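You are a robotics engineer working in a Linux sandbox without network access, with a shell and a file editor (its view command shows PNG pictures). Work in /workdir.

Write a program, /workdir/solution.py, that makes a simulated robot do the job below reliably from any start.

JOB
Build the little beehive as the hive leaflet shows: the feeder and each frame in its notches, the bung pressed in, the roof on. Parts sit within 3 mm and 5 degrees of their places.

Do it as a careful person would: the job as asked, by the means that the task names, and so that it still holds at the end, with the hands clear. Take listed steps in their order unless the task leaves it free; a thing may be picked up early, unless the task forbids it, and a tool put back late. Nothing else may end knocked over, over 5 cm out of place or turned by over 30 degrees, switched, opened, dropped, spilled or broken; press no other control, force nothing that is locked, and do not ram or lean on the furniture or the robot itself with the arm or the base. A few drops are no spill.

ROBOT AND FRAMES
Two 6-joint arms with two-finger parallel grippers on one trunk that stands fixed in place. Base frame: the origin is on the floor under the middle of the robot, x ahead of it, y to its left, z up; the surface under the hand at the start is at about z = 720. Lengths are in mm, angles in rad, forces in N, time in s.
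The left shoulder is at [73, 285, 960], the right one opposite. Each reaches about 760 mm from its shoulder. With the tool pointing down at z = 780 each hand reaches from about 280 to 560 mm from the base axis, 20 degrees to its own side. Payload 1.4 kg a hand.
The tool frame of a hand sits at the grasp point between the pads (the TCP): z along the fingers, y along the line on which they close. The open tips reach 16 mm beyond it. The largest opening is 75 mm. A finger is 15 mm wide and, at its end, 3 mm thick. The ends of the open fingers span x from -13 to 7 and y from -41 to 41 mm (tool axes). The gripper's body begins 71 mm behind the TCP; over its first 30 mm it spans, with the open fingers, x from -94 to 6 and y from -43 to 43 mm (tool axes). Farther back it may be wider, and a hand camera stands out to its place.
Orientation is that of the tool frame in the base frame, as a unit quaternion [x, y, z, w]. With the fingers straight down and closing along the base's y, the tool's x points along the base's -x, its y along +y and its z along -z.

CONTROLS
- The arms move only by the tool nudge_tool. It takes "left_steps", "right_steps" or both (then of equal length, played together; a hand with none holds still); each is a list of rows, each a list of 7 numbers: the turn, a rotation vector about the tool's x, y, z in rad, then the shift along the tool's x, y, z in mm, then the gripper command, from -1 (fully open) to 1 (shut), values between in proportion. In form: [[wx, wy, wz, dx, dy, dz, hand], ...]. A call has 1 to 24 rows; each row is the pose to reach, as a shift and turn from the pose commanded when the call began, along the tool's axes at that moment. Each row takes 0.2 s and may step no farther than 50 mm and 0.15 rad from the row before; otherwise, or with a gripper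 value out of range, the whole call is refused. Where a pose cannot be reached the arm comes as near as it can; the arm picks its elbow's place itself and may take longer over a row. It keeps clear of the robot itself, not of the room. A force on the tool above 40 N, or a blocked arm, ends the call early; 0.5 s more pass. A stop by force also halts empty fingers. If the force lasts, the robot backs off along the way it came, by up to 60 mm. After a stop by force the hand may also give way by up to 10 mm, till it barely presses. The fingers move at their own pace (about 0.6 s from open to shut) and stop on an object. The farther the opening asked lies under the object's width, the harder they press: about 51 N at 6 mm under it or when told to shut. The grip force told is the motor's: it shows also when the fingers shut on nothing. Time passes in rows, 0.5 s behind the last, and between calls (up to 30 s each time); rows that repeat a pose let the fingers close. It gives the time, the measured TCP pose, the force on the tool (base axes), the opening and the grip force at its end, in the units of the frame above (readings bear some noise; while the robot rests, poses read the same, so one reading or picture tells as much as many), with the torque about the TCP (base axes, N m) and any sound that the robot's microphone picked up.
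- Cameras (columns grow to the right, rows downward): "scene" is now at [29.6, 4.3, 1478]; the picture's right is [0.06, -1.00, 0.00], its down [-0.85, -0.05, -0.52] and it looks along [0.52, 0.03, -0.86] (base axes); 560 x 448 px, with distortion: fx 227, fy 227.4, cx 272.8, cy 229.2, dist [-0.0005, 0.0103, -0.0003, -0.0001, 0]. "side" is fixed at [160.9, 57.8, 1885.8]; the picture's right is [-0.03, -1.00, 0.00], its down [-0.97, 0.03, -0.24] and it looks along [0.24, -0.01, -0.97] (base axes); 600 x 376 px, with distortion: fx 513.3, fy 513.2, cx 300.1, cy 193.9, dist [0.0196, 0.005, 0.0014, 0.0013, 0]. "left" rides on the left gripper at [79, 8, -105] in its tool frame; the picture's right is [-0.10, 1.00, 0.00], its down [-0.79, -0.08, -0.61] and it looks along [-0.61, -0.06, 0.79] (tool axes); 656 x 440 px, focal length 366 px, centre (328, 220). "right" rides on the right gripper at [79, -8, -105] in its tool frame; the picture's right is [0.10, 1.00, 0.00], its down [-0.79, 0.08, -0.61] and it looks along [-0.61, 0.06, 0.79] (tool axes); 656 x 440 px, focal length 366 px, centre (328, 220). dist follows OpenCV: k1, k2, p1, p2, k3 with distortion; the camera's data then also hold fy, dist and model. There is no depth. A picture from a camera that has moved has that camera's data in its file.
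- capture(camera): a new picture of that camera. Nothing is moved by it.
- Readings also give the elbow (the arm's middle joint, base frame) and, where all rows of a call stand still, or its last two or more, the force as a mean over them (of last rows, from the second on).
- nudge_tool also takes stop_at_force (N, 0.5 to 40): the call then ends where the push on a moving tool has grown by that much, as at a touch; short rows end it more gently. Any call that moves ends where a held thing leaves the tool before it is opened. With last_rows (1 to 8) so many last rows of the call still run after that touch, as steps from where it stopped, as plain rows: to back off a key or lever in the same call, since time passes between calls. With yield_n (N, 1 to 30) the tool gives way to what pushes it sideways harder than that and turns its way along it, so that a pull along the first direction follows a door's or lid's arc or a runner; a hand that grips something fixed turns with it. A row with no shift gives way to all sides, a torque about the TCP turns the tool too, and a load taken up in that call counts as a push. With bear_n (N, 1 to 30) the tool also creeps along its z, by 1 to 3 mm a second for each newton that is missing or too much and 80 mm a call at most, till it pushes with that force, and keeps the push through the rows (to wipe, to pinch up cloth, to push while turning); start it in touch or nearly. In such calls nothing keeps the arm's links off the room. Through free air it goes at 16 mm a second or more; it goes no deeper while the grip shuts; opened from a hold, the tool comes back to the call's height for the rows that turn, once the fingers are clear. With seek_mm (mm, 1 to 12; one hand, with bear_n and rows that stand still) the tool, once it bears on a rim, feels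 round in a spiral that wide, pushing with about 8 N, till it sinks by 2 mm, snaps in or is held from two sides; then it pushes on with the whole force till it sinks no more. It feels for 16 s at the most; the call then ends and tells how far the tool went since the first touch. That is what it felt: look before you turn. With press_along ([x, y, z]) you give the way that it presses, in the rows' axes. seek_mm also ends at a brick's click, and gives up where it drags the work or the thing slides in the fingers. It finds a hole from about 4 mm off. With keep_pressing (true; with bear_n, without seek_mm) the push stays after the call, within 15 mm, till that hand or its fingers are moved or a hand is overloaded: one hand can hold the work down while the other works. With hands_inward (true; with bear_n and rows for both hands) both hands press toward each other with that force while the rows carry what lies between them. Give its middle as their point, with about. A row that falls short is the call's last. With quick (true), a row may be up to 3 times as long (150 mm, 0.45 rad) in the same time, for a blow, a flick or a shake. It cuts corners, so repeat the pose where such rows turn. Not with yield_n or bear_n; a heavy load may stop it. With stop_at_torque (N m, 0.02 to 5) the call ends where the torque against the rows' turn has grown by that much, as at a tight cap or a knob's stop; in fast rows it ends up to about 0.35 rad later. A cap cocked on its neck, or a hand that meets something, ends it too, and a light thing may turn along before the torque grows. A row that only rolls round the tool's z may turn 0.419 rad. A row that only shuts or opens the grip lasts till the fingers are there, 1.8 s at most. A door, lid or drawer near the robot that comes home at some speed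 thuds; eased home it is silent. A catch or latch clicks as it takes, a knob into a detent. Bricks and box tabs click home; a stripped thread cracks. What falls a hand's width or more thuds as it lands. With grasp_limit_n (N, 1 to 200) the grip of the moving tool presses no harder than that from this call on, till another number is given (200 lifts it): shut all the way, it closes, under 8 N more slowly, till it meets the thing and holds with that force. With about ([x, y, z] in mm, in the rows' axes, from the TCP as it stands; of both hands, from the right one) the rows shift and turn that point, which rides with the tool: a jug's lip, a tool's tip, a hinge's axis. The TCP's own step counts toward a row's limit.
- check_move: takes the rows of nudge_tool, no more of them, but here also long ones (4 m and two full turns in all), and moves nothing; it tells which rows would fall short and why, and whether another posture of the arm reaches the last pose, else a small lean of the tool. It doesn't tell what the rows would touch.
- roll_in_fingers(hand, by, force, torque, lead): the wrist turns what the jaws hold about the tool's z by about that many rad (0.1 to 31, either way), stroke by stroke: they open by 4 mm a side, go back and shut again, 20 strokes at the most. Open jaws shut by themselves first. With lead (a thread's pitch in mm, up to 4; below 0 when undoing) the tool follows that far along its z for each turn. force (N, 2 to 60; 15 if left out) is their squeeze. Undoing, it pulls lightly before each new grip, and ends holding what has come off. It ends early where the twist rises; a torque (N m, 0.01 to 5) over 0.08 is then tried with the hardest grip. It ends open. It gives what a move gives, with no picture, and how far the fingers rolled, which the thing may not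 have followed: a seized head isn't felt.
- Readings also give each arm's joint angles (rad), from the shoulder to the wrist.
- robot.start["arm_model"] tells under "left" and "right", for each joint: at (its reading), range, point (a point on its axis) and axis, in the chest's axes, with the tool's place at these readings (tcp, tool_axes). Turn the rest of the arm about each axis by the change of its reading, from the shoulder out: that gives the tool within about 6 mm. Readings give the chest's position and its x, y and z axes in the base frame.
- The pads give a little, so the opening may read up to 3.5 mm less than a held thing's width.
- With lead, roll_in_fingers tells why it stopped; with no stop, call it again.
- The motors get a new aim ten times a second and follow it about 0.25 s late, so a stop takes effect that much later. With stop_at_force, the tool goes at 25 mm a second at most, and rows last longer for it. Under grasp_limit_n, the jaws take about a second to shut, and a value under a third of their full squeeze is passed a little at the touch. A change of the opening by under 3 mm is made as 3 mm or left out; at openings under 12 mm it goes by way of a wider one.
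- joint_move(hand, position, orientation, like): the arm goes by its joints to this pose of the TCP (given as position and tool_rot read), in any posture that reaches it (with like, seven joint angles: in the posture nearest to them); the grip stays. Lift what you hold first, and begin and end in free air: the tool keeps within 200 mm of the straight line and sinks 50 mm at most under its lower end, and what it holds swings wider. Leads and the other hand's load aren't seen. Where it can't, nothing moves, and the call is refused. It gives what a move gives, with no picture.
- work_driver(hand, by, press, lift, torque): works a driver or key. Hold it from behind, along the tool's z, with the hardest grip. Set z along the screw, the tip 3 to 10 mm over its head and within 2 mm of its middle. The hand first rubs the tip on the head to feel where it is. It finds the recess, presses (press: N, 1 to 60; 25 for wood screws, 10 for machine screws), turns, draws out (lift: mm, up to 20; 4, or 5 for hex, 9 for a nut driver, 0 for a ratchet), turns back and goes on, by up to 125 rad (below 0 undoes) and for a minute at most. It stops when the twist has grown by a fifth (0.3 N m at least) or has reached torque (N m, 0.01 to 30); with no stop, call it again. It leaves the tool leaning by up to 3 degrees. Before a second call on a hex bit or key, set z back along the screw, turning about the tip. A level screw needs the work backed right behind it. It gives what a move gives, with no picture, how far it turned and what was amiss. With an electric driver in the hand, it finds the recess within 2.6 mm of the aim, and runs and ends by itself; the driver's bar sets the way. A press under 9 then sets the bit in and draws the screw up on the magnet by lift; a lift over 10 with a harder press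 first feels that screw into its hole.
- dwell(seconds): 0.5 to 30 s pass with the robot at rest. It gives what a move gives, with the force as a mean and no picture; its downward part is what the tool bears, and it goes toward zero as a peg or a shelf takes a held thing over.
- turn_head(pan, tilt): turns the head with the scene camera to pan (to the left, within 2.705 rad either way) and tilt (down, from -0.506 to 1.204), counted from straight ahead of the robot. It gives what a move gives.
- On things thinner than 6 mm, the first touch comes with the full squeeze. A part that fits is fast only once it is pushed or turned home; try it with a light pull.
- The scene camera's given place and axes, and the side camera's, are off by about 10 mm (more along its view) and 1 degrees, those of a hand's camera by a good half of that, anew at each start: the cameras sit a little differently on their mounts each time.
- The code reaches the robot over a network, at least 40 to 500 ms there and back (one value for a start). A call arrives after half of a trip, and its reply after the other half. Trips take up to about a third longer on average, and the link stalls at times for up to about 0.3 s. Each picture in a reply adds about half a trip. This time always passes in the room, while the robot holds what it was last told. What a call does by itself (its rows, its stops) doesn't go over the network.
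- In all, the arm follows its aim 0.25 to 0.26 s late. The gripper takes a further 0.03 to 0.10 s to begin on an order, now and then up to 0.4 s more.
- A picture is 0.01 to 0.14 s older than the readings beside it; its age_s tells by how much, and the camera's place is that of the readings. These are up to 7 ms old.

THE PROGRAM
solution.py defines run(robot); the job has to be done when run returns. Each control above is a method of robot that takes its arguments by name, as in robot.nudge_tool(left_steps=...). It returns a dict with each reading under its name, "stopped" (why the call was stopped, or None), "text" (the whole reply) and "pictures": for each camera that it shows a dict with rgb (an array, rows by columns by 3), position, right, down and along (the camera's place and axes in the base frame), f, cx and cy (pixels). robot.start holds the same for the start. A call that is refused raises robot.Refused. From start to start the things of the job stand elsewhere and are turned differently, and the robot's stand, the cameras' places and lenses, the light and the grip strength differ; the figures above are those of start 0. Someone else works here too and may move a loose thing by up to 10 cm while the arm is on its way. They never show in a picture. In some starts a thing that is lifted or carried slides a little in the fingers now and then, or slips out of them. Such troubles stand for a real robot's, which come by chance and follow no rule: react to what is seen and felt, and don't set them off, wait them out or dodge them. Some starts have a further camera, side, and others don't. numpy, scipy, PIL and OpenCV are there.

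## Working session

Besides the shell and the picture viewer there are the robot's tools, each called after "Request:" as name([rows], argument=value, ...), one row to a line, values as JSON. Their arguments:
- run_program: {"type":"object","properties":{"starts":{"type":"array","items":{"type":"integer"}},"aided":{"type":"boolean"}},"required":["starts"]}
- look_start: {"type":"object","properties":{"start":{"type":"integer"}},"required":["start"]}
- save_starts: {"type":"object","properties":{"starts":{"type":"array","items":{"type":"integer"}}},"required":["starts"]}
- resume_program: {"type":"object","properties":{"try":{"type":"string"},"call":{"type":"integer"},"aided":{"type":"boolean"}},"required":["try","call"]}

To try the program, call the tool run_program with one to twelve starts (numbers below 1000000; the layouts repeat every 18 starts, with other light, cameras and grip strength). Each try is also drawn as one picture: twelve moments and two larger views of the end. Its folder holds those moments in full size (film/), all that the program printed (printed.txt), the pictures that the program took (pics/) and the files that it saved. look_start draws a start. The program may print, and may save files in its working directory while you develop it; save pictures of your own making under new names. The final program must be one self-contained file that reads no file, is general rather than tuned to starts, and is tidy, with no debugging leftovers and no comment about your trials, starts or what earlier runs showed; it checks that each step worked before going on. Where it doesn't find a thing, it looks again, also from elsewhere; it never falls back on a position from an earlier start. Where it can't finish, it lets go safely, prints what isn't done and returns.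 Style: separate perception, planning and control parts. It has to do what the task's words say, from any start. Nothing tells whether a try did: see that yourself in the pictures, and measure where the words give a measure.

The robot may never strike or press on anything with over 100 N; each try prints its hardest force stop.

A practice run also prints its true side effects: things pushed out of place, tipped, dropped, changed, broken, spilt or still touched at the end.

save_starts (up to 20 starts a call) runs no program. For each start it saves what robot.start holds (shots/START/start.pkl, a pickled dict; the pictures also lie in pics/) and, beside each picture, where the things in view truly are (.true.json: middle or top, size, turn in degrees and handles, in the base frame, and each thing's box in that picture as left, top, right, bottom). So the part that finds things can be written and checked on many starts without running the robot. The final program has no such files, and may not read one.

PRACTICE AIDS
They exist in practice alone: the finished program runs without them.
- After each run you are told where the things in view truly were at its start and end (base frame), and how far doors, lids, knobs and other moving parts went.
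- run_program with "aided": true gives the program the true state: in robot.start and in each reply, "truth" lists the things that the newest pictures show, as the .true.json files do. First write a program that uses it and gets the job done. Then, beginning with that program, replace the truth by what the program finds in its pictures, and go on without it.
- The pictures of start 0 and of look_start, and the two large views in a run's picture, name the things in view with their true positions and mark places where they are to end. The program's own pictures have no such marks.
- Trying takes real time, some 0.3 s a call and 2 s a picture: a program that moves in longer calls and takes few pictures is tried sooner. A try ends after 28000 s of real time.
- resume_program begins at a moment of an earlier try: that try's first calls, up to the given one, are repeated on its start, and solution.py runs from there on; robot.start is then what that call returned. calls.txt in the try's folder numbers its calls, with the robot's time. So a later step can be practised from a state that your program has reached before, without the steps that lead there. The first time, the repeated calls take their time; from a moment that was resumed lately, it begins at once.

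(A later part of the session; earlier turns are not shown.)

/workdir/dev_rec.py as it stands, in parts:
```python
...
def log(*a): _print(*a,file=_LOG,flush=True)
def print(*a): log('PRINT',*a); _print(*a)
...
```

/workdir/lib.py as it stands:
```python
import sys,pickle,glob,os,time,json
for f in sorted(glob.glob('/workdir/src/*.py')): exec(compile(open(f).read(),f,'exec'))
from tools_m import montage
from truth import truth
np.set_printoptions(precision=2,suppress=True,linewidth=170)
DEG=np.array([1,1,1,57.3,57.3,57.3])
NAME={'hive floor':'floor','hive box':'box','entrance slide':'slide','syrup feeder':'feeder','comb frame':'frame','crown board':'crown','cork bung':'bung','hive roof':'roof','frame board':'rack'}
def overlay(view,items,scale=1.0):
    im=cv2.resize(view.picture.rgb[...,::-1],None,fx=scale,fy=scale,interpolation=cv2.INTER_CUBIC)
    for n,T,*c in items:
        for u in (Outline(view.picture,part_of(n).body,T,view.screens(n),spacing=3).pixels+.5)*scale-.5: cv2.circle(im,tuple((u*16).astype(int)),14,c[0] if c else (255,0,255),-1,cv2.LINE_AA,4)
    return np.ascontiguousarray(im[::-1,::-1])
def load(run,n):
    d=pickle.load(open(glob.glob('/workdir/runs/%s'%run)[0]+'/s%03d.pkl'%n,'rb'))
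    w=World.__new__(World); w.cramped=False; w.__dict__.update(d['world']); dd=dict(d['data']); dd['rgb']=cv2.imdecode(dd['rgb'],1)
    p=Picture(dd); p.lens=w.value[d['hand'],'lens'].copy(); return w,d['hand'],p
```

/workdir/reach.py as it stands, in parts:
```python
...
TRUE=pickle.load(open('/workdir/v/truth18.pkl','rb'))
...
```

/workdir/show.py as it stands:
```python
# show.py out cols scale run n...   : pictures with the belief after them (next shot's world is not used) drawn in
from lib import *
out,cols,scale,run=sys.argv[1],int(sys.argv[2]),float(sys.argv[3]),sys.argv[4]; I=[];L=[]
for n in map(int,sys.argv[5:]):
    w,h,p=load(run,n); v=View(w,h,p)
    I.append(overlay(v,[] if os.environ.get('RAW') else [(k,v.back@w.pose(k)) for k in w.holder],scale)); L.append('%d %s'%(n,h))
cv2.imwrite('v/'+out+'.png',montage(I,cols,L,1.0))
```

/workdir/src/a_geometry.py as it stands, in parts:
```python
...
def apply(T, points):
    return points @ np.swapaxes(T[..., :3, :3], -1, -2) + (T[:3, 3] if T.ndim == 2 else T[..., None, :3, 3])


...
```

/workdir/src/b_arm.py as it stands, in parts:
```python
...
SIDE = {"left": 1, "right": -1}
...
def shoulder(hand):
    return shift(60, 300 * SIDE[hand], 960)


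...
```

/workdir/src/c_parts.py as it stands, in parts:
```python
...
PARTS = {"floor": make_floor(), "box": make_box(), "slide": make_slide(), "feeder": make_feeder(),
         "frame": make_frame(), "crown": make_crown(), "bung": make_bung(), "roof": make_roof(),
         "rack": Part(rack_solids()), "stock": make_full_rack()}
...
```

```bash
cd /workdir; export OMP_NUM_THREADS=1 OPENBLAS_NUM_THREADS=1; awk '$1>=625' runs/034_start112/trace.txt | cut -c1-150 | grep -v " r " | head -64; python show.py out 3 0.75 034_start112 215 216 217 218 219 222 2>&1 | tail -3
```

```text
625 l 13 t1145.7 [644.7 438.2 805.5] lead [ 3.   1.7 -0.6] [-0.  -0.7 -0.4] F [-9.7 -2.5  0.1] w 0.0 45.1 
627 l 3 t1149.6 [645.1 439.1 806.4] lead [ 2.6  0.8 -1.5] [-0.  -0.4 -0.5] F [-2.3 -1.1  0.7] w 0.0 45.1 
628 l 1 t1150.5 [653.3 430.3 805.4] lead [ 1.9 -1.5 -1.3] [-0.1  0.  -0.2] F [-12.5  -1.9   0.5] w 0.0 45.0 
630 l 3 t1154.4 [655.6 430.3 782.5] lead [-0.5 -0.9 -4.9] [-0.1  0.4  0.1] F [-7.6 -1.2  1.2] w 0.0 45.3 
631 l 1 t1155.3 [653.7 428.7 780.6] lead [-0.  -0.4 -2.1] [-0.1  0.  -0.1] F [-5.8  0.3  0.7] w 0.0 45.6 
632 l 3 t1156.6 [655.8 429.6 774.9] lead [-1.6  0.  -9.4] [-0.3  0.5 -0.2] F [0.9 1.2 1.4] w 0.0 45.5 
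633 l 2 t1157.7 [655.9 428.9 774.8] lead [-14.5  -2.7 -21.2] [-0.7  3.8 -0. ] F [7.2 2.5 0.4] w 0.0 45.1 
634 l 6 t1159.5 [653.3 428.2 772.6] lead [-50.2 -11.2 -62.4] [-2.6 11.8 -0.1] F [-9.4 -1.5 10.8] w 0.0 45.0 
635 l 2 t1160.6 [648.8 430.3 772.7] lead [-57.8 -12.5 -58.3] [-3.2 13.7 -0.2] F [2.2 1.1 8.1] w 0.0 45.1 
636 l 3 t1161.9 [635.3 427.8 773. ] lead [-63.3 -12.9 -53.9] [-3.6 15.   0. ] F [6.6 1.1 5.9] w 0.0 44.6 
637 l 2 t1163.0 [620.5 422.9 774.1] lead [-62.9  -7.6 -51. ] [-2.7 14.3  0. ] F [ 4.8 -0.4  5.7] w 0.0 45.1 
638 l 3 t1164.8 [615.  423.5 777.5] lead [0. 0. 0.] [0. 0. 0.] F [1.  0.2 0.6] w 0.0 46.1 STOP
639 l 2 t1165.9 [593.9 419.  791. ] lead [ 6.3 -1.2  5.5] [ 0.2 -1.8 -0.4] F [ 4.3  0.8 -1.7] w 0.0 45.5 
640 l 16 t1169.8 [ 286.6  302.4 1222.7] lead [-12.    0.4  -9.2] [ 0.1 -2.5 -0.5] F [-0.3 -1.1  2.7] w 0.0 45.3 
642 l 3 t1176.3 [ 286.5  302.1 1222.9] lead [-11.9   0.7  -9.4] [ 0.  -2.5 -0.4] F [ 0.3 -0.1 -0.2] w 0.0 45.6 
643 l 17 t1180.5 [650.7 429.5 807.2] lead [9.5 1.9 0.9] [ 0.3 -2.2 -0.1] F [-5.3 -1.6  0.8] w 0.0 45.6 
645 l 3 t1184.6 [650.7 429.4 807.1] lead [9.5 2.  1. ] [ 0.3 -2.2 -0.1] F [-1.3  0.3  0.6] w 0.0 45.2 
646 l 1 t1185.5 [645.1 426.4 801.3] lead [10.5 -1.4  9.9] [ 0.3 -3.  -0.4] F [11.2  3.1 -1.2] w 0.0 45.8 
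648 l 3 t1189.0 [645.1 426.4 800.7] lead [10.5 -1.4 10.5] [ 0.3 -3.  -0.4] F [ 1.3  1.3 -0.6] w 0.0 45.3 
649 l 1 t1189.9 [644.3 427.1 823.2] lead [ 9.  -1.1 11.3] [ 0.3 -2.8 -0.6] F [ 8.6  2.3 -2.1] w 0.0 45.2 
650 l 2 t1191.0 [704.2 426.3 796.2] lead [14.  -2.8 10.5] [ 0.6 -3.5 -0.2] F [-10.8  -1.    1.4] w 0.0 45.6 
652 l 5 t1195.2 [576.9 377.4 879.2] lead [-0.6 -2.2 -5.9] [-0.2  0.2 -0.8] F [-2.8 -0.5 -0.2] w 74.4 0.1 
654 l 9 t1201.2 [353.2 376.4 927.6] lead [ 2.2  1.1 -6.7] [-0.  -2.  -0.2] F [-2.8 -3.9 -1. ] w 74.4 0.0 
656 l 3 t1208.0 [352.3 375.3 927.7] lead [ 3.1  2.2 -6.8] [ 0.1 -2.2 -0.4] F [0.8 0.4 0.6] w 0.0 45.2 
657 l 10 t1210.7 [692.4 419.4 796.9] lead [ 8.8 -2.2  1.8] [ 0.3 -2.3 -0.6] F [-9.4 -2.2  1.6] w 0.0 45.5 
659 l 4 t1212.8 [696.6 421.1 769.3] lead [ 4.5 -0.2 -5.7] [-0.2 -0.8 -0.3] F [ 1.5 -0.4  0.6] w 0.0 45.1 
660 l 1 t1213.7 [697.5 421.9 768.4] lead [-0.3  0.2 -9.1] [-0.2  0.4 -0.2] F [ 1.  -1.3  1.6] w 0.0 45.6 
661 l 1 t1214.6 [697.3 421.9 768.9] lead [ -4.7  -0.6 -11. ] [-0.1  1.4 -0.3] F [10.5  2.1  0.2] w 0.0 45.1 
662 l 1 t1215.5 [697.  421.  768.5] lead [ -9.9  -0.1 -18.1] [-0.4  3.  -0.5] F [10.6  2.1  0.6] w 0.0 45.8 
663 l 4 t1217.0 [698.4 422.6 766.4] lead [-14.9  -0.7 -31. ] [-0.8  4.4 -0.3] F [-0.8  0.   4.2] w 0.0 44.9 
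664 l 2 t1218.1 [697.6 422.3 766. ] lead [-27.1  -4.  -41.1] [-1.5  7.5 -0.2] F [ 4.3 -0.3  4. ] w 0.0 46.0 
665 l 2 t1219.2 [698.1 422.5 766. ] lead [-17.3  -2.1 -27.8] [-0.9  4.9 -0.1] F [-0.9 -0.4  3. ] w 0.0 45.5 
666 l 4 t1220.7 [678.9 423.  771.3] lead [-24.9  -2.6 -29. ] [-1.1  6.3 -0.2] F [11.3  2.6 -0.1] w 0.0 45.2 
667 l 3 t1222.0 [665.2 421.2 776. ] lead [-31.4  -4.3 -36. ] [-1.4  8.1  0.3] F [7.9 1.3 1.8] w 0.0 45.1 
668 l 3 t1223.3 [649.2 420.2 777.4] lead [-36.5  -2.7 -45.2] [-1.6  9.3  0.2] F [ 5.2 -0.4  5. ] w 0.0 45.6 
669 l 3 t1225.0 [653.2 420.7 783. ] lead [0. 0. 0.] [0. 0. 0.] F [ 1.4  0.  -0.2] w 0.0 45.6 STOP
670 l 2 t1226.1 [626.8 414.  791.9] lead [ 8.9  0.  10.5] [ 0.5 -2.7 -0.2] F [ 7.6  1.  -2.4] w 0.0 45.4 
671 l 17 t1230.3 [ 285.6  305.  1221.9] lead [-13.1  -2.6 -10.1] [ 0.7 -2.7 -0.4] F [ 1.1 -0.6 -0.5] w 0.0 45.8 
672 l 3 t1233.1 [ 284.6  304.3 1221.9] lead [-12.1  -1.9 -10.1] [ 0.6 -2.9 -0.3] F [-0.4  0.6 -1.1] w 0.0 45.4 
673 l 18 t1237.4 [693.4 422.9 793.9] lead [8.4 2.  5.5] [ 0.4 -2.8  0.3] F [1.5 0.  0.9] w 0.0 45.3 
675 l 6 t1242.0 [494.7 426.1 894.8] lead [ 5.5 -1.1  7.1] [ 0.6 -3.2 -0.5] F [ 4.4  0.6 -0.3] w 75.1 0.0 
677 l 3 t1248.0 [495.6 426.  897.1] lead [ 4.6 -1.   4.8] [ 0.7 -3.1 -0.1] F [ 0.  -0.1 -0.7] w 0.0 40.8 
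678 l 5 t1249.8 [672.  422.8 819.1] lead [ 9.2 -0.8  4.6] [ 0.5 -3.3 -0.4] F [-8.  -2.2  1.4] w 0.0 40.6 
680 l 5 t1252.0 [664.9 422.2 776.6] lead [6.9 1.7 3.8] [ 0.3 -2.3 -0. ] F [-8.6 -2.7  0.8] w 0.0 41.0 
681 l 1 t1252.9 [664.2 423.5 778.8] lead [7.7 2.2 9.8] [ 0.6 -2.7 -0.2] F [ 9.1  2.4 -1.7] w 0.0 40.4 
682 l 1 t1253.8 [660.5 422.3 774.3] lead [ 8.9  1.2 10.6] [ 0.6 -3.  -0.3] F [ 0.4 -0.3  0.6] w 0.0 41.1 
683 l 1 t1254.7 [662.2 422.  775.9] lead [10.4  2.7 15. ] [ 0.8 -3.6 -0.2] F [-4.4 -0.6 -0.2] w 0.0 40.3 
684 l 4 t1256.2 [664.2 423.5 771.8] lead [6.4 1.8 1.5] [ 0.4 -2.  -0.3] F [0.2 0.3 2.8] w 0.0 40.7 
685 l 2 t1257.2 [664.  423.9 771.9] lead [ -6.4  -0.7 -14.6] [-0.1  1.6  0.5] F [2.5 0.4 3.5] w 0.0 41.1 
686 l 2 t1258.3 [665.1 423.3 772.6] lead [ 1.2  0.9 -2.4] [-0.  -0.4  0.1] F [ 8.4  2.7 -0.7] w 0.0 41.3 
687 l 4 t1259.8 [642.  423.3 775.4] lead [-2.   1.2 -2.9] [-0.1 -0.3 -0.1] F [ 9.3  3.4 -1.4] w 0.0 41.4 
688 l 3 t1261.1 [627.8 423.5 775.2] lead [-3.9 -0.1 -5.1] [-0.2  0.8  0. ] F [6.9 0.7 0.3] w 0.0 41.2 
689 l 3 t1262.4 [617.2 422.7 775.7] lead [-8.7 -0.1 -8.7] [-0.5  1.7  0.2] F [4.7 0.5 1.8] w 0.0 41.3 
690 l 3 t1263.7 [603.  421.7 776.8] lead [ -9.7  -1.6 -12.2] [-0.3  1.8  0.4] F [4.1 0.1 1.9] w 0.0 41.4 
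691 l 2 t1264.7 [593.5 422.6 776.8] lead [-12.5  -1.8 -15.3] [-0.4  2.6  0.6] F [4.5 0.8 2. ] w 0.0 40.9 
692 l 3 t1266.0 [579.2 420.5 777.4] lead [-15.3  -2.5 -19.6] [-1.   3.5  0.4] F [6.5 1.6 1.9] w 0.0 41.3 
693 l 2 t1267.1 [568.9 420.3 777.6] lead [-18.4  -3.4 -23.2] [-1.3  4.2  0.4] F [6.  0.2 1.4] w 0.0 40.8 
694 l 2 t1268.2 [557.  421.1 777. ] lead [-21.6  -3.8 -26.3] [-1.2  5.1  0.6] F [ 0.8 -0.4  3.3] w 0.0 41.0 
695 l 1 t1269.0 [556.9 420.5 776.9] lead [-23.6  -5.3 -32.2] [-1.4  5.9  0.6] F [-0.3  0.7  7.8] w 0.0 40.9 
696 l 1 t1269.9 [556.5 421.6 777. ] lead [-23.7  -5.5 -33.4] [-1.4  6.   0.7] F [ 0.4 -0.5  5.7] w 0.0 40.8 
697 l 5 t1271.6 [558.4 421.9 777.9] lead [7.6 1.4 3.6] [ 0.5 -2.4  0.1] F [-1.1 -0.9 -1.3] w 0.0 40.9 
698 l 3 t1272.9 [559.5 423.  812.1] lead [7.2 0.9 7.8] [ 0.5 -3.  -0.4] F [-4.3 -2.5  0.3] w 0.0 40.5 
699 l 13 t1276.2 [376.2 396.5 925.1] lead [ 1.4  2.4 -3.2] [ 0.7 -2.8 -0.1] F [-1.1 -0.9 -2.2] w 74.7 0.1 
701 l 11 t1279.9 [357.4 481.1 943.2] lead [ 0.2  1.5 -5.9] [ 0.6 -2.8 -0.2] F [5.2 4.  0.4] w 74.7 0.1 
```

View /workdir/v/out.png

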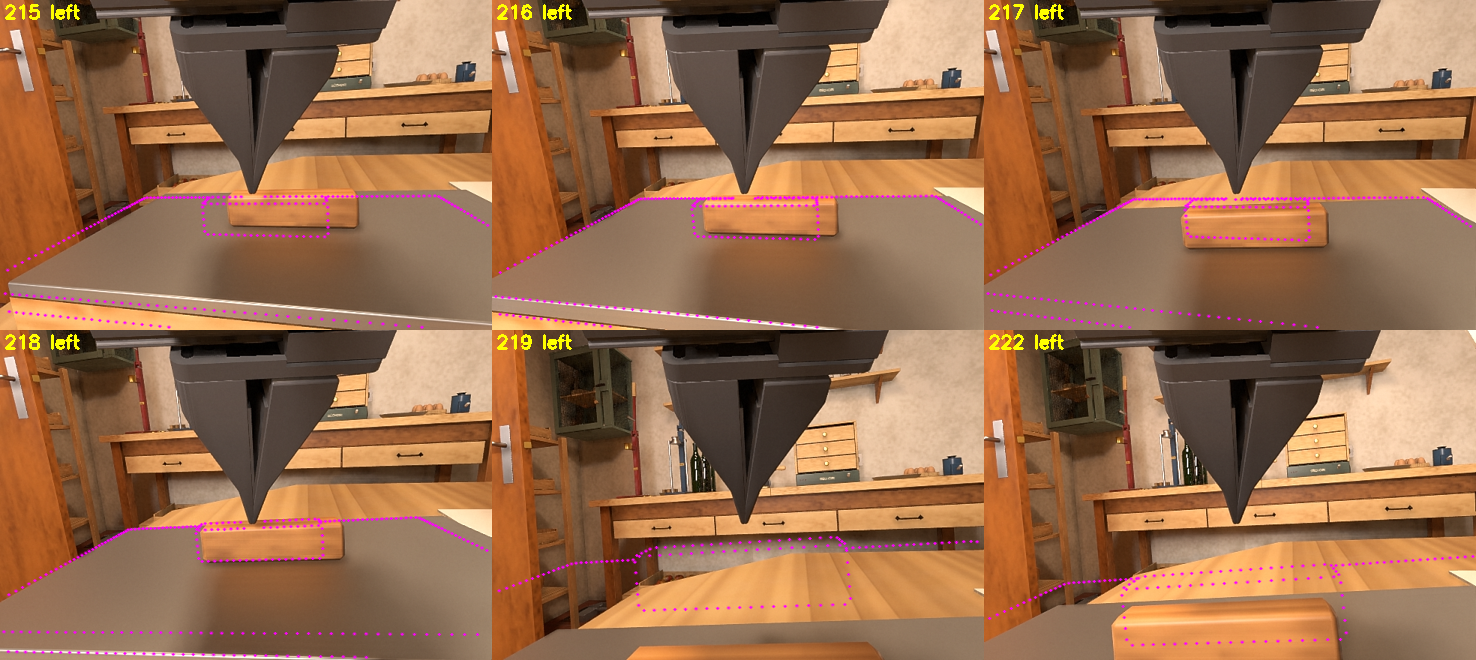

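```bash
cd /workdir; export OMP_NUM_THREADS=1 OPENBLAS_NUM_THREADS=1; cat > t_.py <<'E'
from reach import *
import re
print('reach',{n:int(max(min(np.linalg.norm(apply(P[n],PARTS[n].body.middle)[:2]-shoulder(h)[:2,3]) for h in SIDE) for P in TRUE)) for n in('slide','bung','feeder','crown','roof','box')})
print('rel',{n:(np.max([apply(P[n],PARTS[n].body.middle)[:2]-P['floor'][:2,3] for P in TRUE],0).round(),np.min([apply(P[n],PARTS[n].body.middle)[:2]-P['floor'][:2,3] for P in TRUE],0).round()) for n in('slide','bung','feeder','crown')})
S=collections.defaultdict(list)
for r in sorted(glob.glob('runs/02[4-9]_start*/log.txt')+glob.glob('runs/03[14]_start*/log.txt')):
    i=int(r.split('start')[1].split('/')[0])%18
    for l in open(r):
        if l.startswith('PLAN box'): break
        m=re.match(r'  search (slide|bung|feeder|crown) ',l)
        if m:
            for k,(a,wt,x,y,z) in enumerate(re.findall(r'([\d.]+):(-?\d+)\((-?\d+),(-?\d+),(\d+)',l)):
                d=np.linalg.norm(apply(TRUE[i][m[1]],PARTS[m[1]].body.middle)[:2]-[int(x),int(y)])
                if d>45 or k==0: S[m[1],d<45].append((float(a),int(wt),k,r[5:17],int(x)-TRUE[i]['floor'][0,3].round(),int(y)-TRUE[i]['floor'][1,3].round()))
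for (n,t),v in sorted(S.items()):
    print(n,t,len(v),'rating pct',np.percentile([x[0] for x in v],[0,5,25,50,90,100]),'weight',np.percentile([x[1] for x in v],[0,25,50,90,100]))
    if not t: print('   ',[tuple(map(lambda z: z if isinstance(z,str) else float(z),x)) for x in sorted(v,key=lambda x:-x[1])[:6]])
E
python t_.py | cut -c1-420; sed -n '28,54p' runs/034_start112/log.txt | cut -c1-140 | grep "shot\|slide"
```

```text
reach {'slide': 520, 'bung': 597, 'feeder': 590, 'crown': 624, 'roof': 665, 'box': 468}
rel {'slide': (array([  56., -119.]), array([-220., -554.])), 'bung': (array([ 132., -166.]), array([-214., -514.])), 'feeder': (array([  75., -104.]), array([-226., -572.])), 'crown': (array([ 152., -280.]), array([  40., -428.]))}
bung False 62 rating pct [0.43 0.46 0.5  0.53 0.57 0.62] weight [-1.   4.   8.5 20.  31. ]
    [(0.59, 31.0, 1.0, '029_start66/', -180.0, -345.0), (0.57, 24.0, 1.0, '026_start51/', -174.0, -275.0), (0.56, 22.0, 1.0, '026_start40/', 169.0, -150.0), (0.55, 22.0, 1.0, '029_start58/', -195.0, -278.0), (0.56, 21.0, 2.0, '026_start40/', 167.0, -164.0), (0.54, 21.0, 1.0, '029_start62/', -92.0, -136.0)]
bung True 32 rating pct [0.62 0.63 0.69 0.72 0.76 0.81] weight [18.   44.25 52.   74.8  82.  ]
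crown False 21 rating pct [0.55 0.56 0.6  0.67 0.72 0.75] weight [129. 162. 192. 271. 302.]
    [(0.7, 302.0, 2.0, '026_start37/', 39.0, -411.0), (0.75, 297.0, 2.0, '029_start66/', 33.0, -283.0), (0.72, 271.0, 2.0, '029_start60/', 41.0, -332.0), (0.73, 263.0, 2.0, '024_start23/', 33.0, -332.0), (0.67, 254.0, 2.0, '026_start51/', 82.0, -193.0), (0.72, 254.0, 2.0, '034_start121', -20.0, -323.0)]
crown True 34 rating pct [0.77 0.79 0.81 0.84 0.86 0.89] weight [304.  391.5 432.5 547.2 575. ]
feeder False 23 rating pct [0.26 0.28 0.36 0.43 0.48 0.49] weight [-100.   -34.5  -12.    10.6   16. ]
    [(0.49, 16.0, 1.0, '024_start20/', 186.0, -159.0), (0.48, 16.0, 1.0, '029_start66/', 189.0, -163.0), (0.48, 12.0, 2.0, '024_start20/', 186.0, -176.0), (0.47, 5.0, 1.0, '031_start94/', 184.0, -207.0), (0.46, 4.0, 1.0, '031_start100', -100.0, -341.0), (0.44, -1.0, 1.0, '034_start112', 202.0, -242.0)]
feeder True 30 rating pct [0.74 0.76 0.81 0.84 0.87 0.9 ] weight [ 60.   156.25 209.   258.8  318.  ]
slide False 12 rating pct [0.58 0.59 0.63 0.66 0.73 0.78] weight [ 40.   56.5  60.   82.5 115. ]
    [(0.68, 115.0, 0.0, '034_start112', 176.0, -144.0), (0.63, 83.0, 1.0, '034_start112', 172.0, -142.0), (0.74, 78.0, 2.0, '029_start62/', 160.0, -129.0), (0.69, 67.0, 2.0, '026_start40/', 169.0, -170.0), (0.78, 63.0, 2.0, '029_start58/', 197.0, -232.0), (0.65, 61.0, 0.0, '034_start112', 171.0, -141.0)]
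slide True 40 rating pct [0.72 0.76 0.85 0.89 0.97 1.  ] weight [ 59.   102.25 125.   207.7  290.  ]
shot 8 right call 20 t 58 real 213 cpu 24 mem 294
shot 9 right call 22 t 70 real 254 cpu 31 mem 370
shot 10 right call 24 t 74 real 269 cpu 32 mem 370
shot 11 right call 27 t 80 real 292 cpu 33 mem 370
shot 12 right call 29 t 85 real 310 cpu 34 mem 370
  search slide 0.65:61(735,-91,735|1/52) 0.81:48(354,-75,722|-45/70) 0.59:40(731,-117,737|-2/68)
shot 13 right call 32 t 120 real 449 cpu 69 mem 483
  search slide 0.68:115(740,-94,747|179/72) 0.63:83(736,-92,732|0/57) 0.58:57(710,-124,745|-78/88)
```

```bash
cd /workdir; export OMP_NUM_THREADS=1 OPENBLAS_NUM_THREADS=1; python show.py out 2 0.9 034_start112 12 14 2>&1 | tail -3; sed -n '105,128p' runs/034_start112/log.txt | cut -c1-120 | grep shot
```

```text
shot 25 right call 68 t 192 real 777 cpu 91 mem 567
shot 26 right call 70 t 196 real 794 cpu 92 mem 567
shot 27 right call 73 t 204 real 830 cpu 97 mem 567
```

```bash
cd /workdir; export OMP_NUM_THREADS=1 OPENBLAS_NUM_THREADS=1; python show.py out 2 0.9 034_start112 13 2>&1 | tail -3; sed -n '743,960p' runs/034_start112/log.txt | grep -v "^shot\|  go \|bear" | cut -c1-120 | head -90
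```

```text
PLAN bung ['r w31 t34 a0 @[ 0.  0. 20.]']
   see bung True 0.76/0.76 n102 [ 1.1  4.8  0.1 -0.5  0.2  0.5]
  line_up [ 1.2 -0.6] call 475
  line_up [0.5 0.3] call 477
  fingers right 0 30.0 59.5 [-1.6, 0.1, 0.1]
   see bung True 0.72/0.72/0.72 n101 [ 1.6  0.1  0.7  0.3  0.5 -0. ]
PLAN bung ['r w31 t35 a0 @[-1. -0. 20.]']
   see crown True 0.73/0.73 n307 [-1.   2.1 -0.2  0.1 -0.   0.2]
   see bung True 0.72/0.72/0.73 n101 [-0.4  0.1  0.   0.1  0.3 -0.1]
   see crown True 0.80 n320 [ 0.2 -0.7  0.8 -0.1 -0.1 -0. ]
   see bung True 0.62/0.79/0.79/0.79 n23 [-2.3  0.7  0.8 -0.1 -0.6 -0. ]
  line_up [ 0.8 -2.4] call 486
   see crown True 0.77/0.76 n324 [ 0.4 -0.2  0.8 -0.  -0.  -0.2]
   see bung True 0.85 n55 [ 0.1 -0.1  0.3 -0.2 -0.7  0.1]
   see crown True 0.78/0.77 n280 [ 0.1  0.   0.1 -0.   0.   0.1]
   see bung True 0.68/0.76/0.72/0.73 n19 [-1.4  0.5 -0.5  1.3  4.4 -0.1]
  line_up [ 1.5 -0.6] call 493
  feel True [1.3 2. ] [2.2, 0.8, 0.6] call 494
   see crown True 0.77/0.77 n325 [-0.1 -0.3  0.  -0.  -0.  -0.2]
   see bung True 0.89 n52 [-0.1  0.   0.4  0.2  0.3 -0.1]
   see crown True 0.78 n277 [-0.9 -0.9  0.   0.   0.  -0.2]
   see bung None 0.58 n10 [ 0.  -0.1  0.2 -0.1 -0.3 -0. ]
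  misfit bung [2.5 2.5 0.3] sd [1.5 0.6 1.1 0.5 1.5 1.1] [  1.2 -79.9   3.5]
   see crown True 0.78 n325 [ 1.  -1.8 -0.1  0.1  0.1 -0.4]
   see bung True 0.78/0.80/0.80 n71 [ 3.5 -0.4 -1.   0.1 -1.   0. ]
   see crown True 0.79 n290 [-0.7  0.  -0.  -0.  -0.  -0.1]
   see bung True 0.62/0.71/0.69/0.77 n23 [-5.3  0.5  1.2  0.2  4.5 -0.5]
  line_up [ 0.6 -0.3] call 502
  feel True [1.3 3.3] [2.5, 1.4, 2.8] call 503
   see crown True 0.75/0.77 n327 [ 0.6 -1.7 -0.3 -0.1  0.  -0.4]
   see bung True 0.82 n52 [ 0.2  0.2  0.7  0.  -0.8  0. ]
   see crown True 0.79 n278 [-0.2  0.1  0.1 -0.   0.   0. ]
   see bung True 0.63/0.78/0.77/0.79 n16 [-5.9  2.   1.8  2.2  4.6 -0.3]
  misfit bung [0.8 5.4 0.3] sd [0.7 0.5 0.6 0.5 1.3 1.2] [ -0.1 -81.1   6.2]
   see crown True 0.75/0.76 n331 [-0.8 -0.2 -0.6 -0.1  0.  -0.1]
   see bung True 0.72/0.73/0.72 n86 [ 0.9 -0.2 -0.6  0.1  0.2  0. ]
   see crown True 0.80 n295 [0.2 0.2 0.  0.  0.  0.1]
   see bung True 0.70/0.67/0.67/0.66 n28 [-0.6  0.2  0.2 -0.1 -0.5 -0. ]
  line_up [0.7 1.4] call 509
  feel True [2.  5.8] [7.2, 3.0, 2.3] call 510
   see crown True 0.78/0.78 n325 [ 1.1 -0.7  0.6  0.  -0.1 -0.2]
   see bung True 0.78/0.78/0.80 n52 [-0.3  0.2  0.2  0.2  0.3 -0. ]
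   see crown True 0.79 n280 [ 0.1 -0.1 -0.   0.   0.   0. ]
   see bung None 0.56 n18 [-0.4  0.1 -0.  -0.1 -0.4  0.1]
  misfit bung [1.5 5.2 0.1] sd [1.5 0.6 1.1 0.6 1.5 1.2] [  1.5 -81.5   6.1]
   see crown True 0.77/0.79 n326 [ 1.  -1.4  0.2 -0.  -0.  -0.2]
   see bung True 0.74/0.77/0.74 n70 [ 1.9 -0.4 -1.   0.1  0.6 -0. ]
   see crown True 0.80 n290 [-0.4  0.6 -0.   0.   0.   0.1]
   see bung True 0.56/0.76/0.77/0.73 n17 [-5.  -0.3  1.  -0.7 -2.2 -0.4]
  line_up [ 0.8 -1.5] call 516
  feel True [3.  4.9] [8.4, 3.9, 1.9] call 517
   see crown True 0.79 n321 [ 0.8 -0.7  1.   0.1 -0.1 -0.1]
   see bung True 0.79 n51 [-0.8  0.   0.4  0.3  1.6 -0. ]
   see crown True 0.80 n281 [-0.2  0.2  0.1 -0.  -0.   0. ]
   see bung True 0.62/0.83/0.73/0.79 n17 [-5.5  1.3  0.5  1.9  7.3 -0.3]
  misfit bung [1.4 5.3 0.1] sd [0.8 0.5 0.7 0.6 1.4 1.3] [  1.3 -81.9   5.9]
   see crown True 0.77/0.79 n326 [ 0.3 -0.5  0.5  0.  -0.  -0.2]
   see bung True 0.79 n55 [ 1.1 -0.4 -0.1 -0.1 -0.2  0. ]
   see crown True 0.81 n284 [ 0.   0.2  0.  -0.   0.   0.1]
   see bung True 0.58/0.70/0.72/0.73 n19 [-3.9  0.8  0.8  0.1  1.   0.1]
  line_up [0.3 0.1] call 524
  feel True [1.5 3.1] [3.5, 1.3, 1.9] call 525
   see crown True 0.78/0.78 n321 [ 0.4 -0.5  0.1 -0.   0.  -0.1]
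   see bung True 0.86 n50 [ 0.  -0.1  1.  -0.2 -0.2  0. ]
   see crown True 0.80 n277 [-0.1 -0.1  0.1  0.  -0.   0. ]
   see bung None 0.62 n16 [-0.1  0.2 -1.   0.2  0.6 -0. ]
  misfit bung [1.7 4.  0. ] sd [1.6 0.6 1.1 0.5 1.5 1.3] [  0.3 -80.2   4.8]
   see crown True 0.78/0.79 n338 [-0.  -0.6 -0.6 -0.1  0.  -0.1]
   see bung True 0.66/0.66/0.69 n88 [ 1.2 -0.  -0.3  0.2 -0.  -0. ]
   see crown True 0.80 n297 [-0.2  0.3  0.   0.   0.   0.1]
   see bung True 0.67/0.65/0.76/0.72 n21 [-6.2 -3.5 -0.6  1.4  7.1 -0.2]
  line_up [0.6 0.6] call 532
  feel True [1.6 4.5] [-2.4, 0.0, 0.4] call 533
   see crown True 0.79 n318 [ 0.1 -0.   0.5  0.  -0.  -0. ]
   see bung True 0.79 n51 [ 0.1 -0.2  0.4 -0.1  0.  -0.1]
   see crown True 0.79 n281 [-0.   0.1  0.   0.  -0.   0. ]
   see bung True 0.65/0.78/0.77/0.81 n17 [-3.9  1.7  0.5  2.4  4.7 -0.1]
  misfit bung [0.6 5.7 0.1] sd [0.7 0.5 0.6 0.6 1.3 1.4] [  0.3 -82.5   6.6]
   see crown True 0.80 n327 [-0.3  0.3 -0.  -0.   0.  -0. ]
   see bung True 0.77/0.78/0.77 n61 [ 1.4  0.1 -0.6  0.6  0.2 -0.1]
   see crown True 0.81 n290 [ 0.1 -0.1  0.1  0.   0.   0. ]
   see bung True 0.56/0.71/0.84/0.69 n11 [-8.6 -0.4  6.9 -0.5  0.6 -0.8]
  line_up [ 0.4 -1.4] call 539
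  feel True [3.2 5.1] [5.8, 1.7, 1.1] call 540
   see crown True 0.78 n319 [-0.7  1.2  0.3 -0.   0.   0.1]
   see bung True 0.91 n49 [-0.7  0.1  0.4  0.2  1.4  0. ]
   see crown True 0.79 n283 [-0.1 -0.1  0.1 -0.   0.  -0. ]
   see bung True 0.67/0.78/0.69/0.70 n14 [-4.1  0.6 -0.7  1.9  8.2 -0.3]
  misfit bung [1.9 5.3 0.2] sd [0.6 0.5 0.6 0.5 1.3 1.4] [  1.8 -82.8   6. ]
   see crown True 0.80 n324 [ 0.5 -0.2  0.9  0.  -0.1 -0.1]
```

View /workdir/v/out.png

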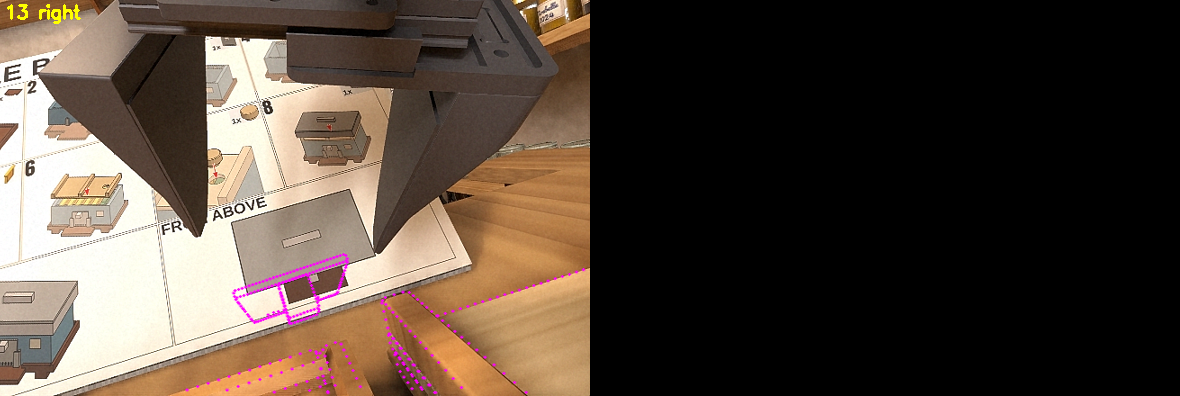

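```bash
cd /workdir; ls; wc -l src/*; cat build.sh; cat ed.py; cat dev_rec.py
```

```text
__pycache__
build.sh
cal.py
cmp.py
crop.py
crown.py
dev.py
dev2.py
dev_cant.py
dev_cap.py
dev_fing.py
dev_id.py
dev_k.py
dev_peek.py
dev_press.py
dev_probe.py
dev_rec.py
dev_seed.py
dev_survey.py
e1.py
ed.py
feel.py
fing.py
fitdim.py
kin0.py
lib.py
lib0.py
lib1.py
m1.py
m2.py
m3.py
m4.py
m5.py
m_box.py
m_floor.py
m_rack.py
m_rest.py
mc.py
mock.py
mont.py
pics
reach.py
runs
scoreview.py
shots
shots_of.py
show.py
solution.py
src
src_024
src_026
src_029
src_031
src_034
start0
stats.py
sub.py
t1.py
t2.py
t3.py
t4.py
t5.py
t6.py
t7.py
t8.py
t9.py
t_.py
tools_m.py
tr.py
truth.py
v
why.py
why2.py
why3.py
   211 src/a_geometry.py
   138 src/b_arm.py
   249 src/c_parts.py
   232 src/d_match.py
   208 src/e_world.py
   243 src/f_search.py
   149 src/g_space.py
   320 src/h_moves.py
    78 src/i_views.py
   197 src/j_arms.py
   107 src/k_eyes.py
   201 src/l_scout.py
   267 src/m_hands.py
   170 src/n_job.py
  2770 total
#!/bin/bash
# build.sh [dev files...] : solution.py from src/ plus development tails
cd /workdir; { first=1; for f in src/*.py "$@"; do [ $first = 1 ] || printf '\n\n'; first=0; cat $f; done; } > solution.py; python -m py_compile solution.py && wc -l solution.py
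def edit(p,*pairs):
    p='/workdir/src/'+p if '/' not in p else p
    s=open(p).read()
    for a,b in pairs:
        assert s.count(a)==1,(p,a,s.count(a)); s=s.replace(a,b)
    open(p,'w').write(s)
def between(p,start,end,new):
    p='/workdir/src/'+p if '/' not in p else p
    s=open(p).read(); a=s.index(start); b=s.index(end,a) if end else len(s); open(p,'w').write(s[:a]+new+s[b:])
# ---- development only: records every picture with the belief before it, and logs the steps
import pickle, time as _time, resource, traceback
_LOG=open('log.txt','w'); _TR=open('trace.txt','w'); _N=[0]; _T0=_time.time(); _R=[None]; _CALLS=[]; _CAP=[1300]
np.set_printoptions(precision=1,suppress=True,linewidth=200)
DEG=np.array([1,1,1,57.3,57.3,57.3])
_print=print
def log(*a): _print(*a,file=_LOG,flush=True)
def print(*a): log('PRINT',*a); _print(*a)
class _Rec:
    def __init__(s,r): s.r=r; s.start=r.start; s.calls=0; s.t=0; s.Refused=r.Refused; _R[0]=s; s.cmd={h:pose(r.start[h+'_position'],Rotation.from_quat(r.start[h+'_tool_rot']).as_matrix()) for h in SIDE}
    def capture(s,**k):
        s.calls+=1; s.last=s.r.capture(**k); return s.last
    def __getattr__(s,n):
        def f(**k):
            s.calls+=1; r=getattr(s.r,n)(**k); s.t=r.get('t',s.t)
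            if s.t>_CAP[0]: raise KeyboardInterrupt('time cap')
            extra=[l for l in r['text'].split('\n') if not l.startswith(('t:','left','right','chest','head')) and l.strip()]
            extra=[l[:130] for l in extra if not l.startswith(('stopped','stops so far'))]
            if r.get('stopped') or extra: log('  NOTE',s.calls,(r['stopped'] or '')[:130],extra,r['left_force'],r['right_force'])
            for h in SIDE:
                if h+'_steps' in k:
                    M=pose(r[h+'_position'],Rotation.from_quat(r[h+'_tool_rot']).as_matrix()); v=k[h+'_steps'][-1]
                    s.cmd[h]=s.cmd[h]@from_twist(np.r_[v[3:6],v[:3]]) if not r.get('stopped') else M
                    C=s.cmd[h]; w=s.world; _CALLS.append((s.calls,h,C,M,w.held(h),w.load[h],np.array(r[h+'_force']),np.array(r[h+'_wrist_torque'])))
                    _print(s.calls,h[0],len(k[h+'_steps']),'t%.1f'%s.t,M[:3,3],'lead',C[:3,3]-M[:3,3],np.degrees(Rotation.from_matrix(C[:3,:3]@M[:3,:3].T).as_rotvec()),'F',np.array(r[h+'_force']),'w',r[h+'_width'],r[h+'_grasp_force'],'STOP'*bool(r.get('stopped')),file=_TR,flush=True)
            return r
        return f
def _wrap(c,n,post):
    f=getattr(c,n)
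    def g(self,*a,**k):
        r=f(self,*a,**k); post(self,r,*a,**k); return r
    setattr(c,n,g)
def _shot(self,p,hand):
    _N[0]+=1; r=self.robot.last; d=dict(r['pictures'][hand]); d['rgb']=cv2.imencode('.png',d['rgb'])[1]
    pickle.dump(dict(hand=hand,world=self.world.__dict__,data=d,truth=r.get('truth')),open('s%03d.pkl'%_N[0],'wb'))
    log('shot',_N[0],hand,'call',self.robot.calls,'t %.0f real %.0f cpu %.0f mem %d'%(self.robot.t,_time.time()-_T0,_time.process_time(),resource.getrusage(0).ru_maxrss/1000))
_wrap(Eyes,'shoot',_shot)
_wrap(Builder,'__init__',lambda s,r,robot: setattr(robot,'world',s.world))
_fit=fit_body; _M=[]
def fit_body(p,b,T,*a,**k): m=_fit(p,b,T,*a,**k); _M.append((m,T)); del _M[:-4]; return m
_see=Eyes.see
def _see2(s,h,p,n,*a,**k):
    _M.clear(); r=_see(s,h,p,n,*a,**k); m,T=max(_M,key=lambda x:x[0].score-.04*(x is not _M[0]))
    log('   see',n,r,'/'.join('%.2f'%x[0].score for x in _M),'n%d'%m.count,to_twist(inverse(T)@m.T)*DEG); return r
Eyes.see=_see2
_wrap(Eyes,'spot',lambda s,r,h,p,n,*a: log('   spot',n,r))
_search=search
def search(views,n,*a,**k):
    R=_search(views,n,*a,**k); log('  search',n,*['%.2f:%.0f(%d,%d,%d|%d/%d)'%(x.rating,x.weight,*apply(x.T,part_of(n).body.middle),yaw_of(x.T),tilt_of(x.T)) for x in R[:1]+[x for x in R if x.differs(R[0])][:2]]); return R
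_pl=plan_legs
def plan_legs(w,n,*a,**k):
    L=_pl(w,n,*a,**k); log('PLAN',n,L and ['%s%s w%d t%d a%d @%s'%(l.hand[0],'~'*l.end.in_air,l.grasp.width,tilt_of(l.end.T@l.grasp.T@DOWN),l.grasp.askew,(l.grasp.T@shift(z=8))[:3,3].round()) for l in L]); return L
_wrap(Arms,'fingers',lambda s,r,h,w,**k: log('  fingers',h,'%.0f'%w,s.world.width[h],s.reply[h+'_grasp_force'],s.reply[h+'_force']))
_wrap(Arms,'line_up',lambda s,r,h,T,b,P,*a,**k: log('  line_up',np.array(s.stray(h,T,b,P)),'call',s.robot.calls))
_wrap(Arms,'go',lambda s,r,h,q,*a: log('  go',h,s.world.pose(h)[:3,3],'call',s.robot.calls))
_wrap(Arms,'bear',lambda s,r,h,kg: log('  bear',kg,s.world.pose(h)[:3,3],s.reply[h+'_force'],'call',s.robot.calls))
_wrap(Handler,'feel_way_in',lambda s,r,h,T,P: len(T) and log('  lead' if len(T)==1 and s.world.held(h)[0]=='f' else '  feel',r,np.array(s.arms.stray(h,T[-1],UP,P)),s.arms.reply[h+'_force'],'call',s.arms.robot.calls))
_wrap(Arms,'push',lambda s,r,h,kg: log('  push',h,kg,s.snapped,s.world.pose(h)[:3,3],'call',s.robot.calls))
_wrap(Arms,'glide',lambda s,r,h,T: log('  glide',h,T[-1],s.world.pose(h)[:3,3],'tilt %d'%tilt_of(s.world.pose(h)@DOWN),'call',s.robot.calls))
_wrap(Eyes,'is_turned_round',lambda s,r,h,p,n: r and log('  TURNED',n))
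_mis=misfit
def misfit(w,n):
    r=_mis(w,n); T,C=w.relative(SEATS[n].base,n); log('  misfit',n,np.array(r),'sd',np.sqrt(np.diag(C))*DEG,T[:3,3]); return r
_run=run
def run(robot):
    try: _run(_Rec(robot))
    except (Exception,KeyboardInterrupt): log(traceback.format_exc()); _print('CRASH')
    pickle.dump(_CALLS,open('calls.pkl','wb'))
```

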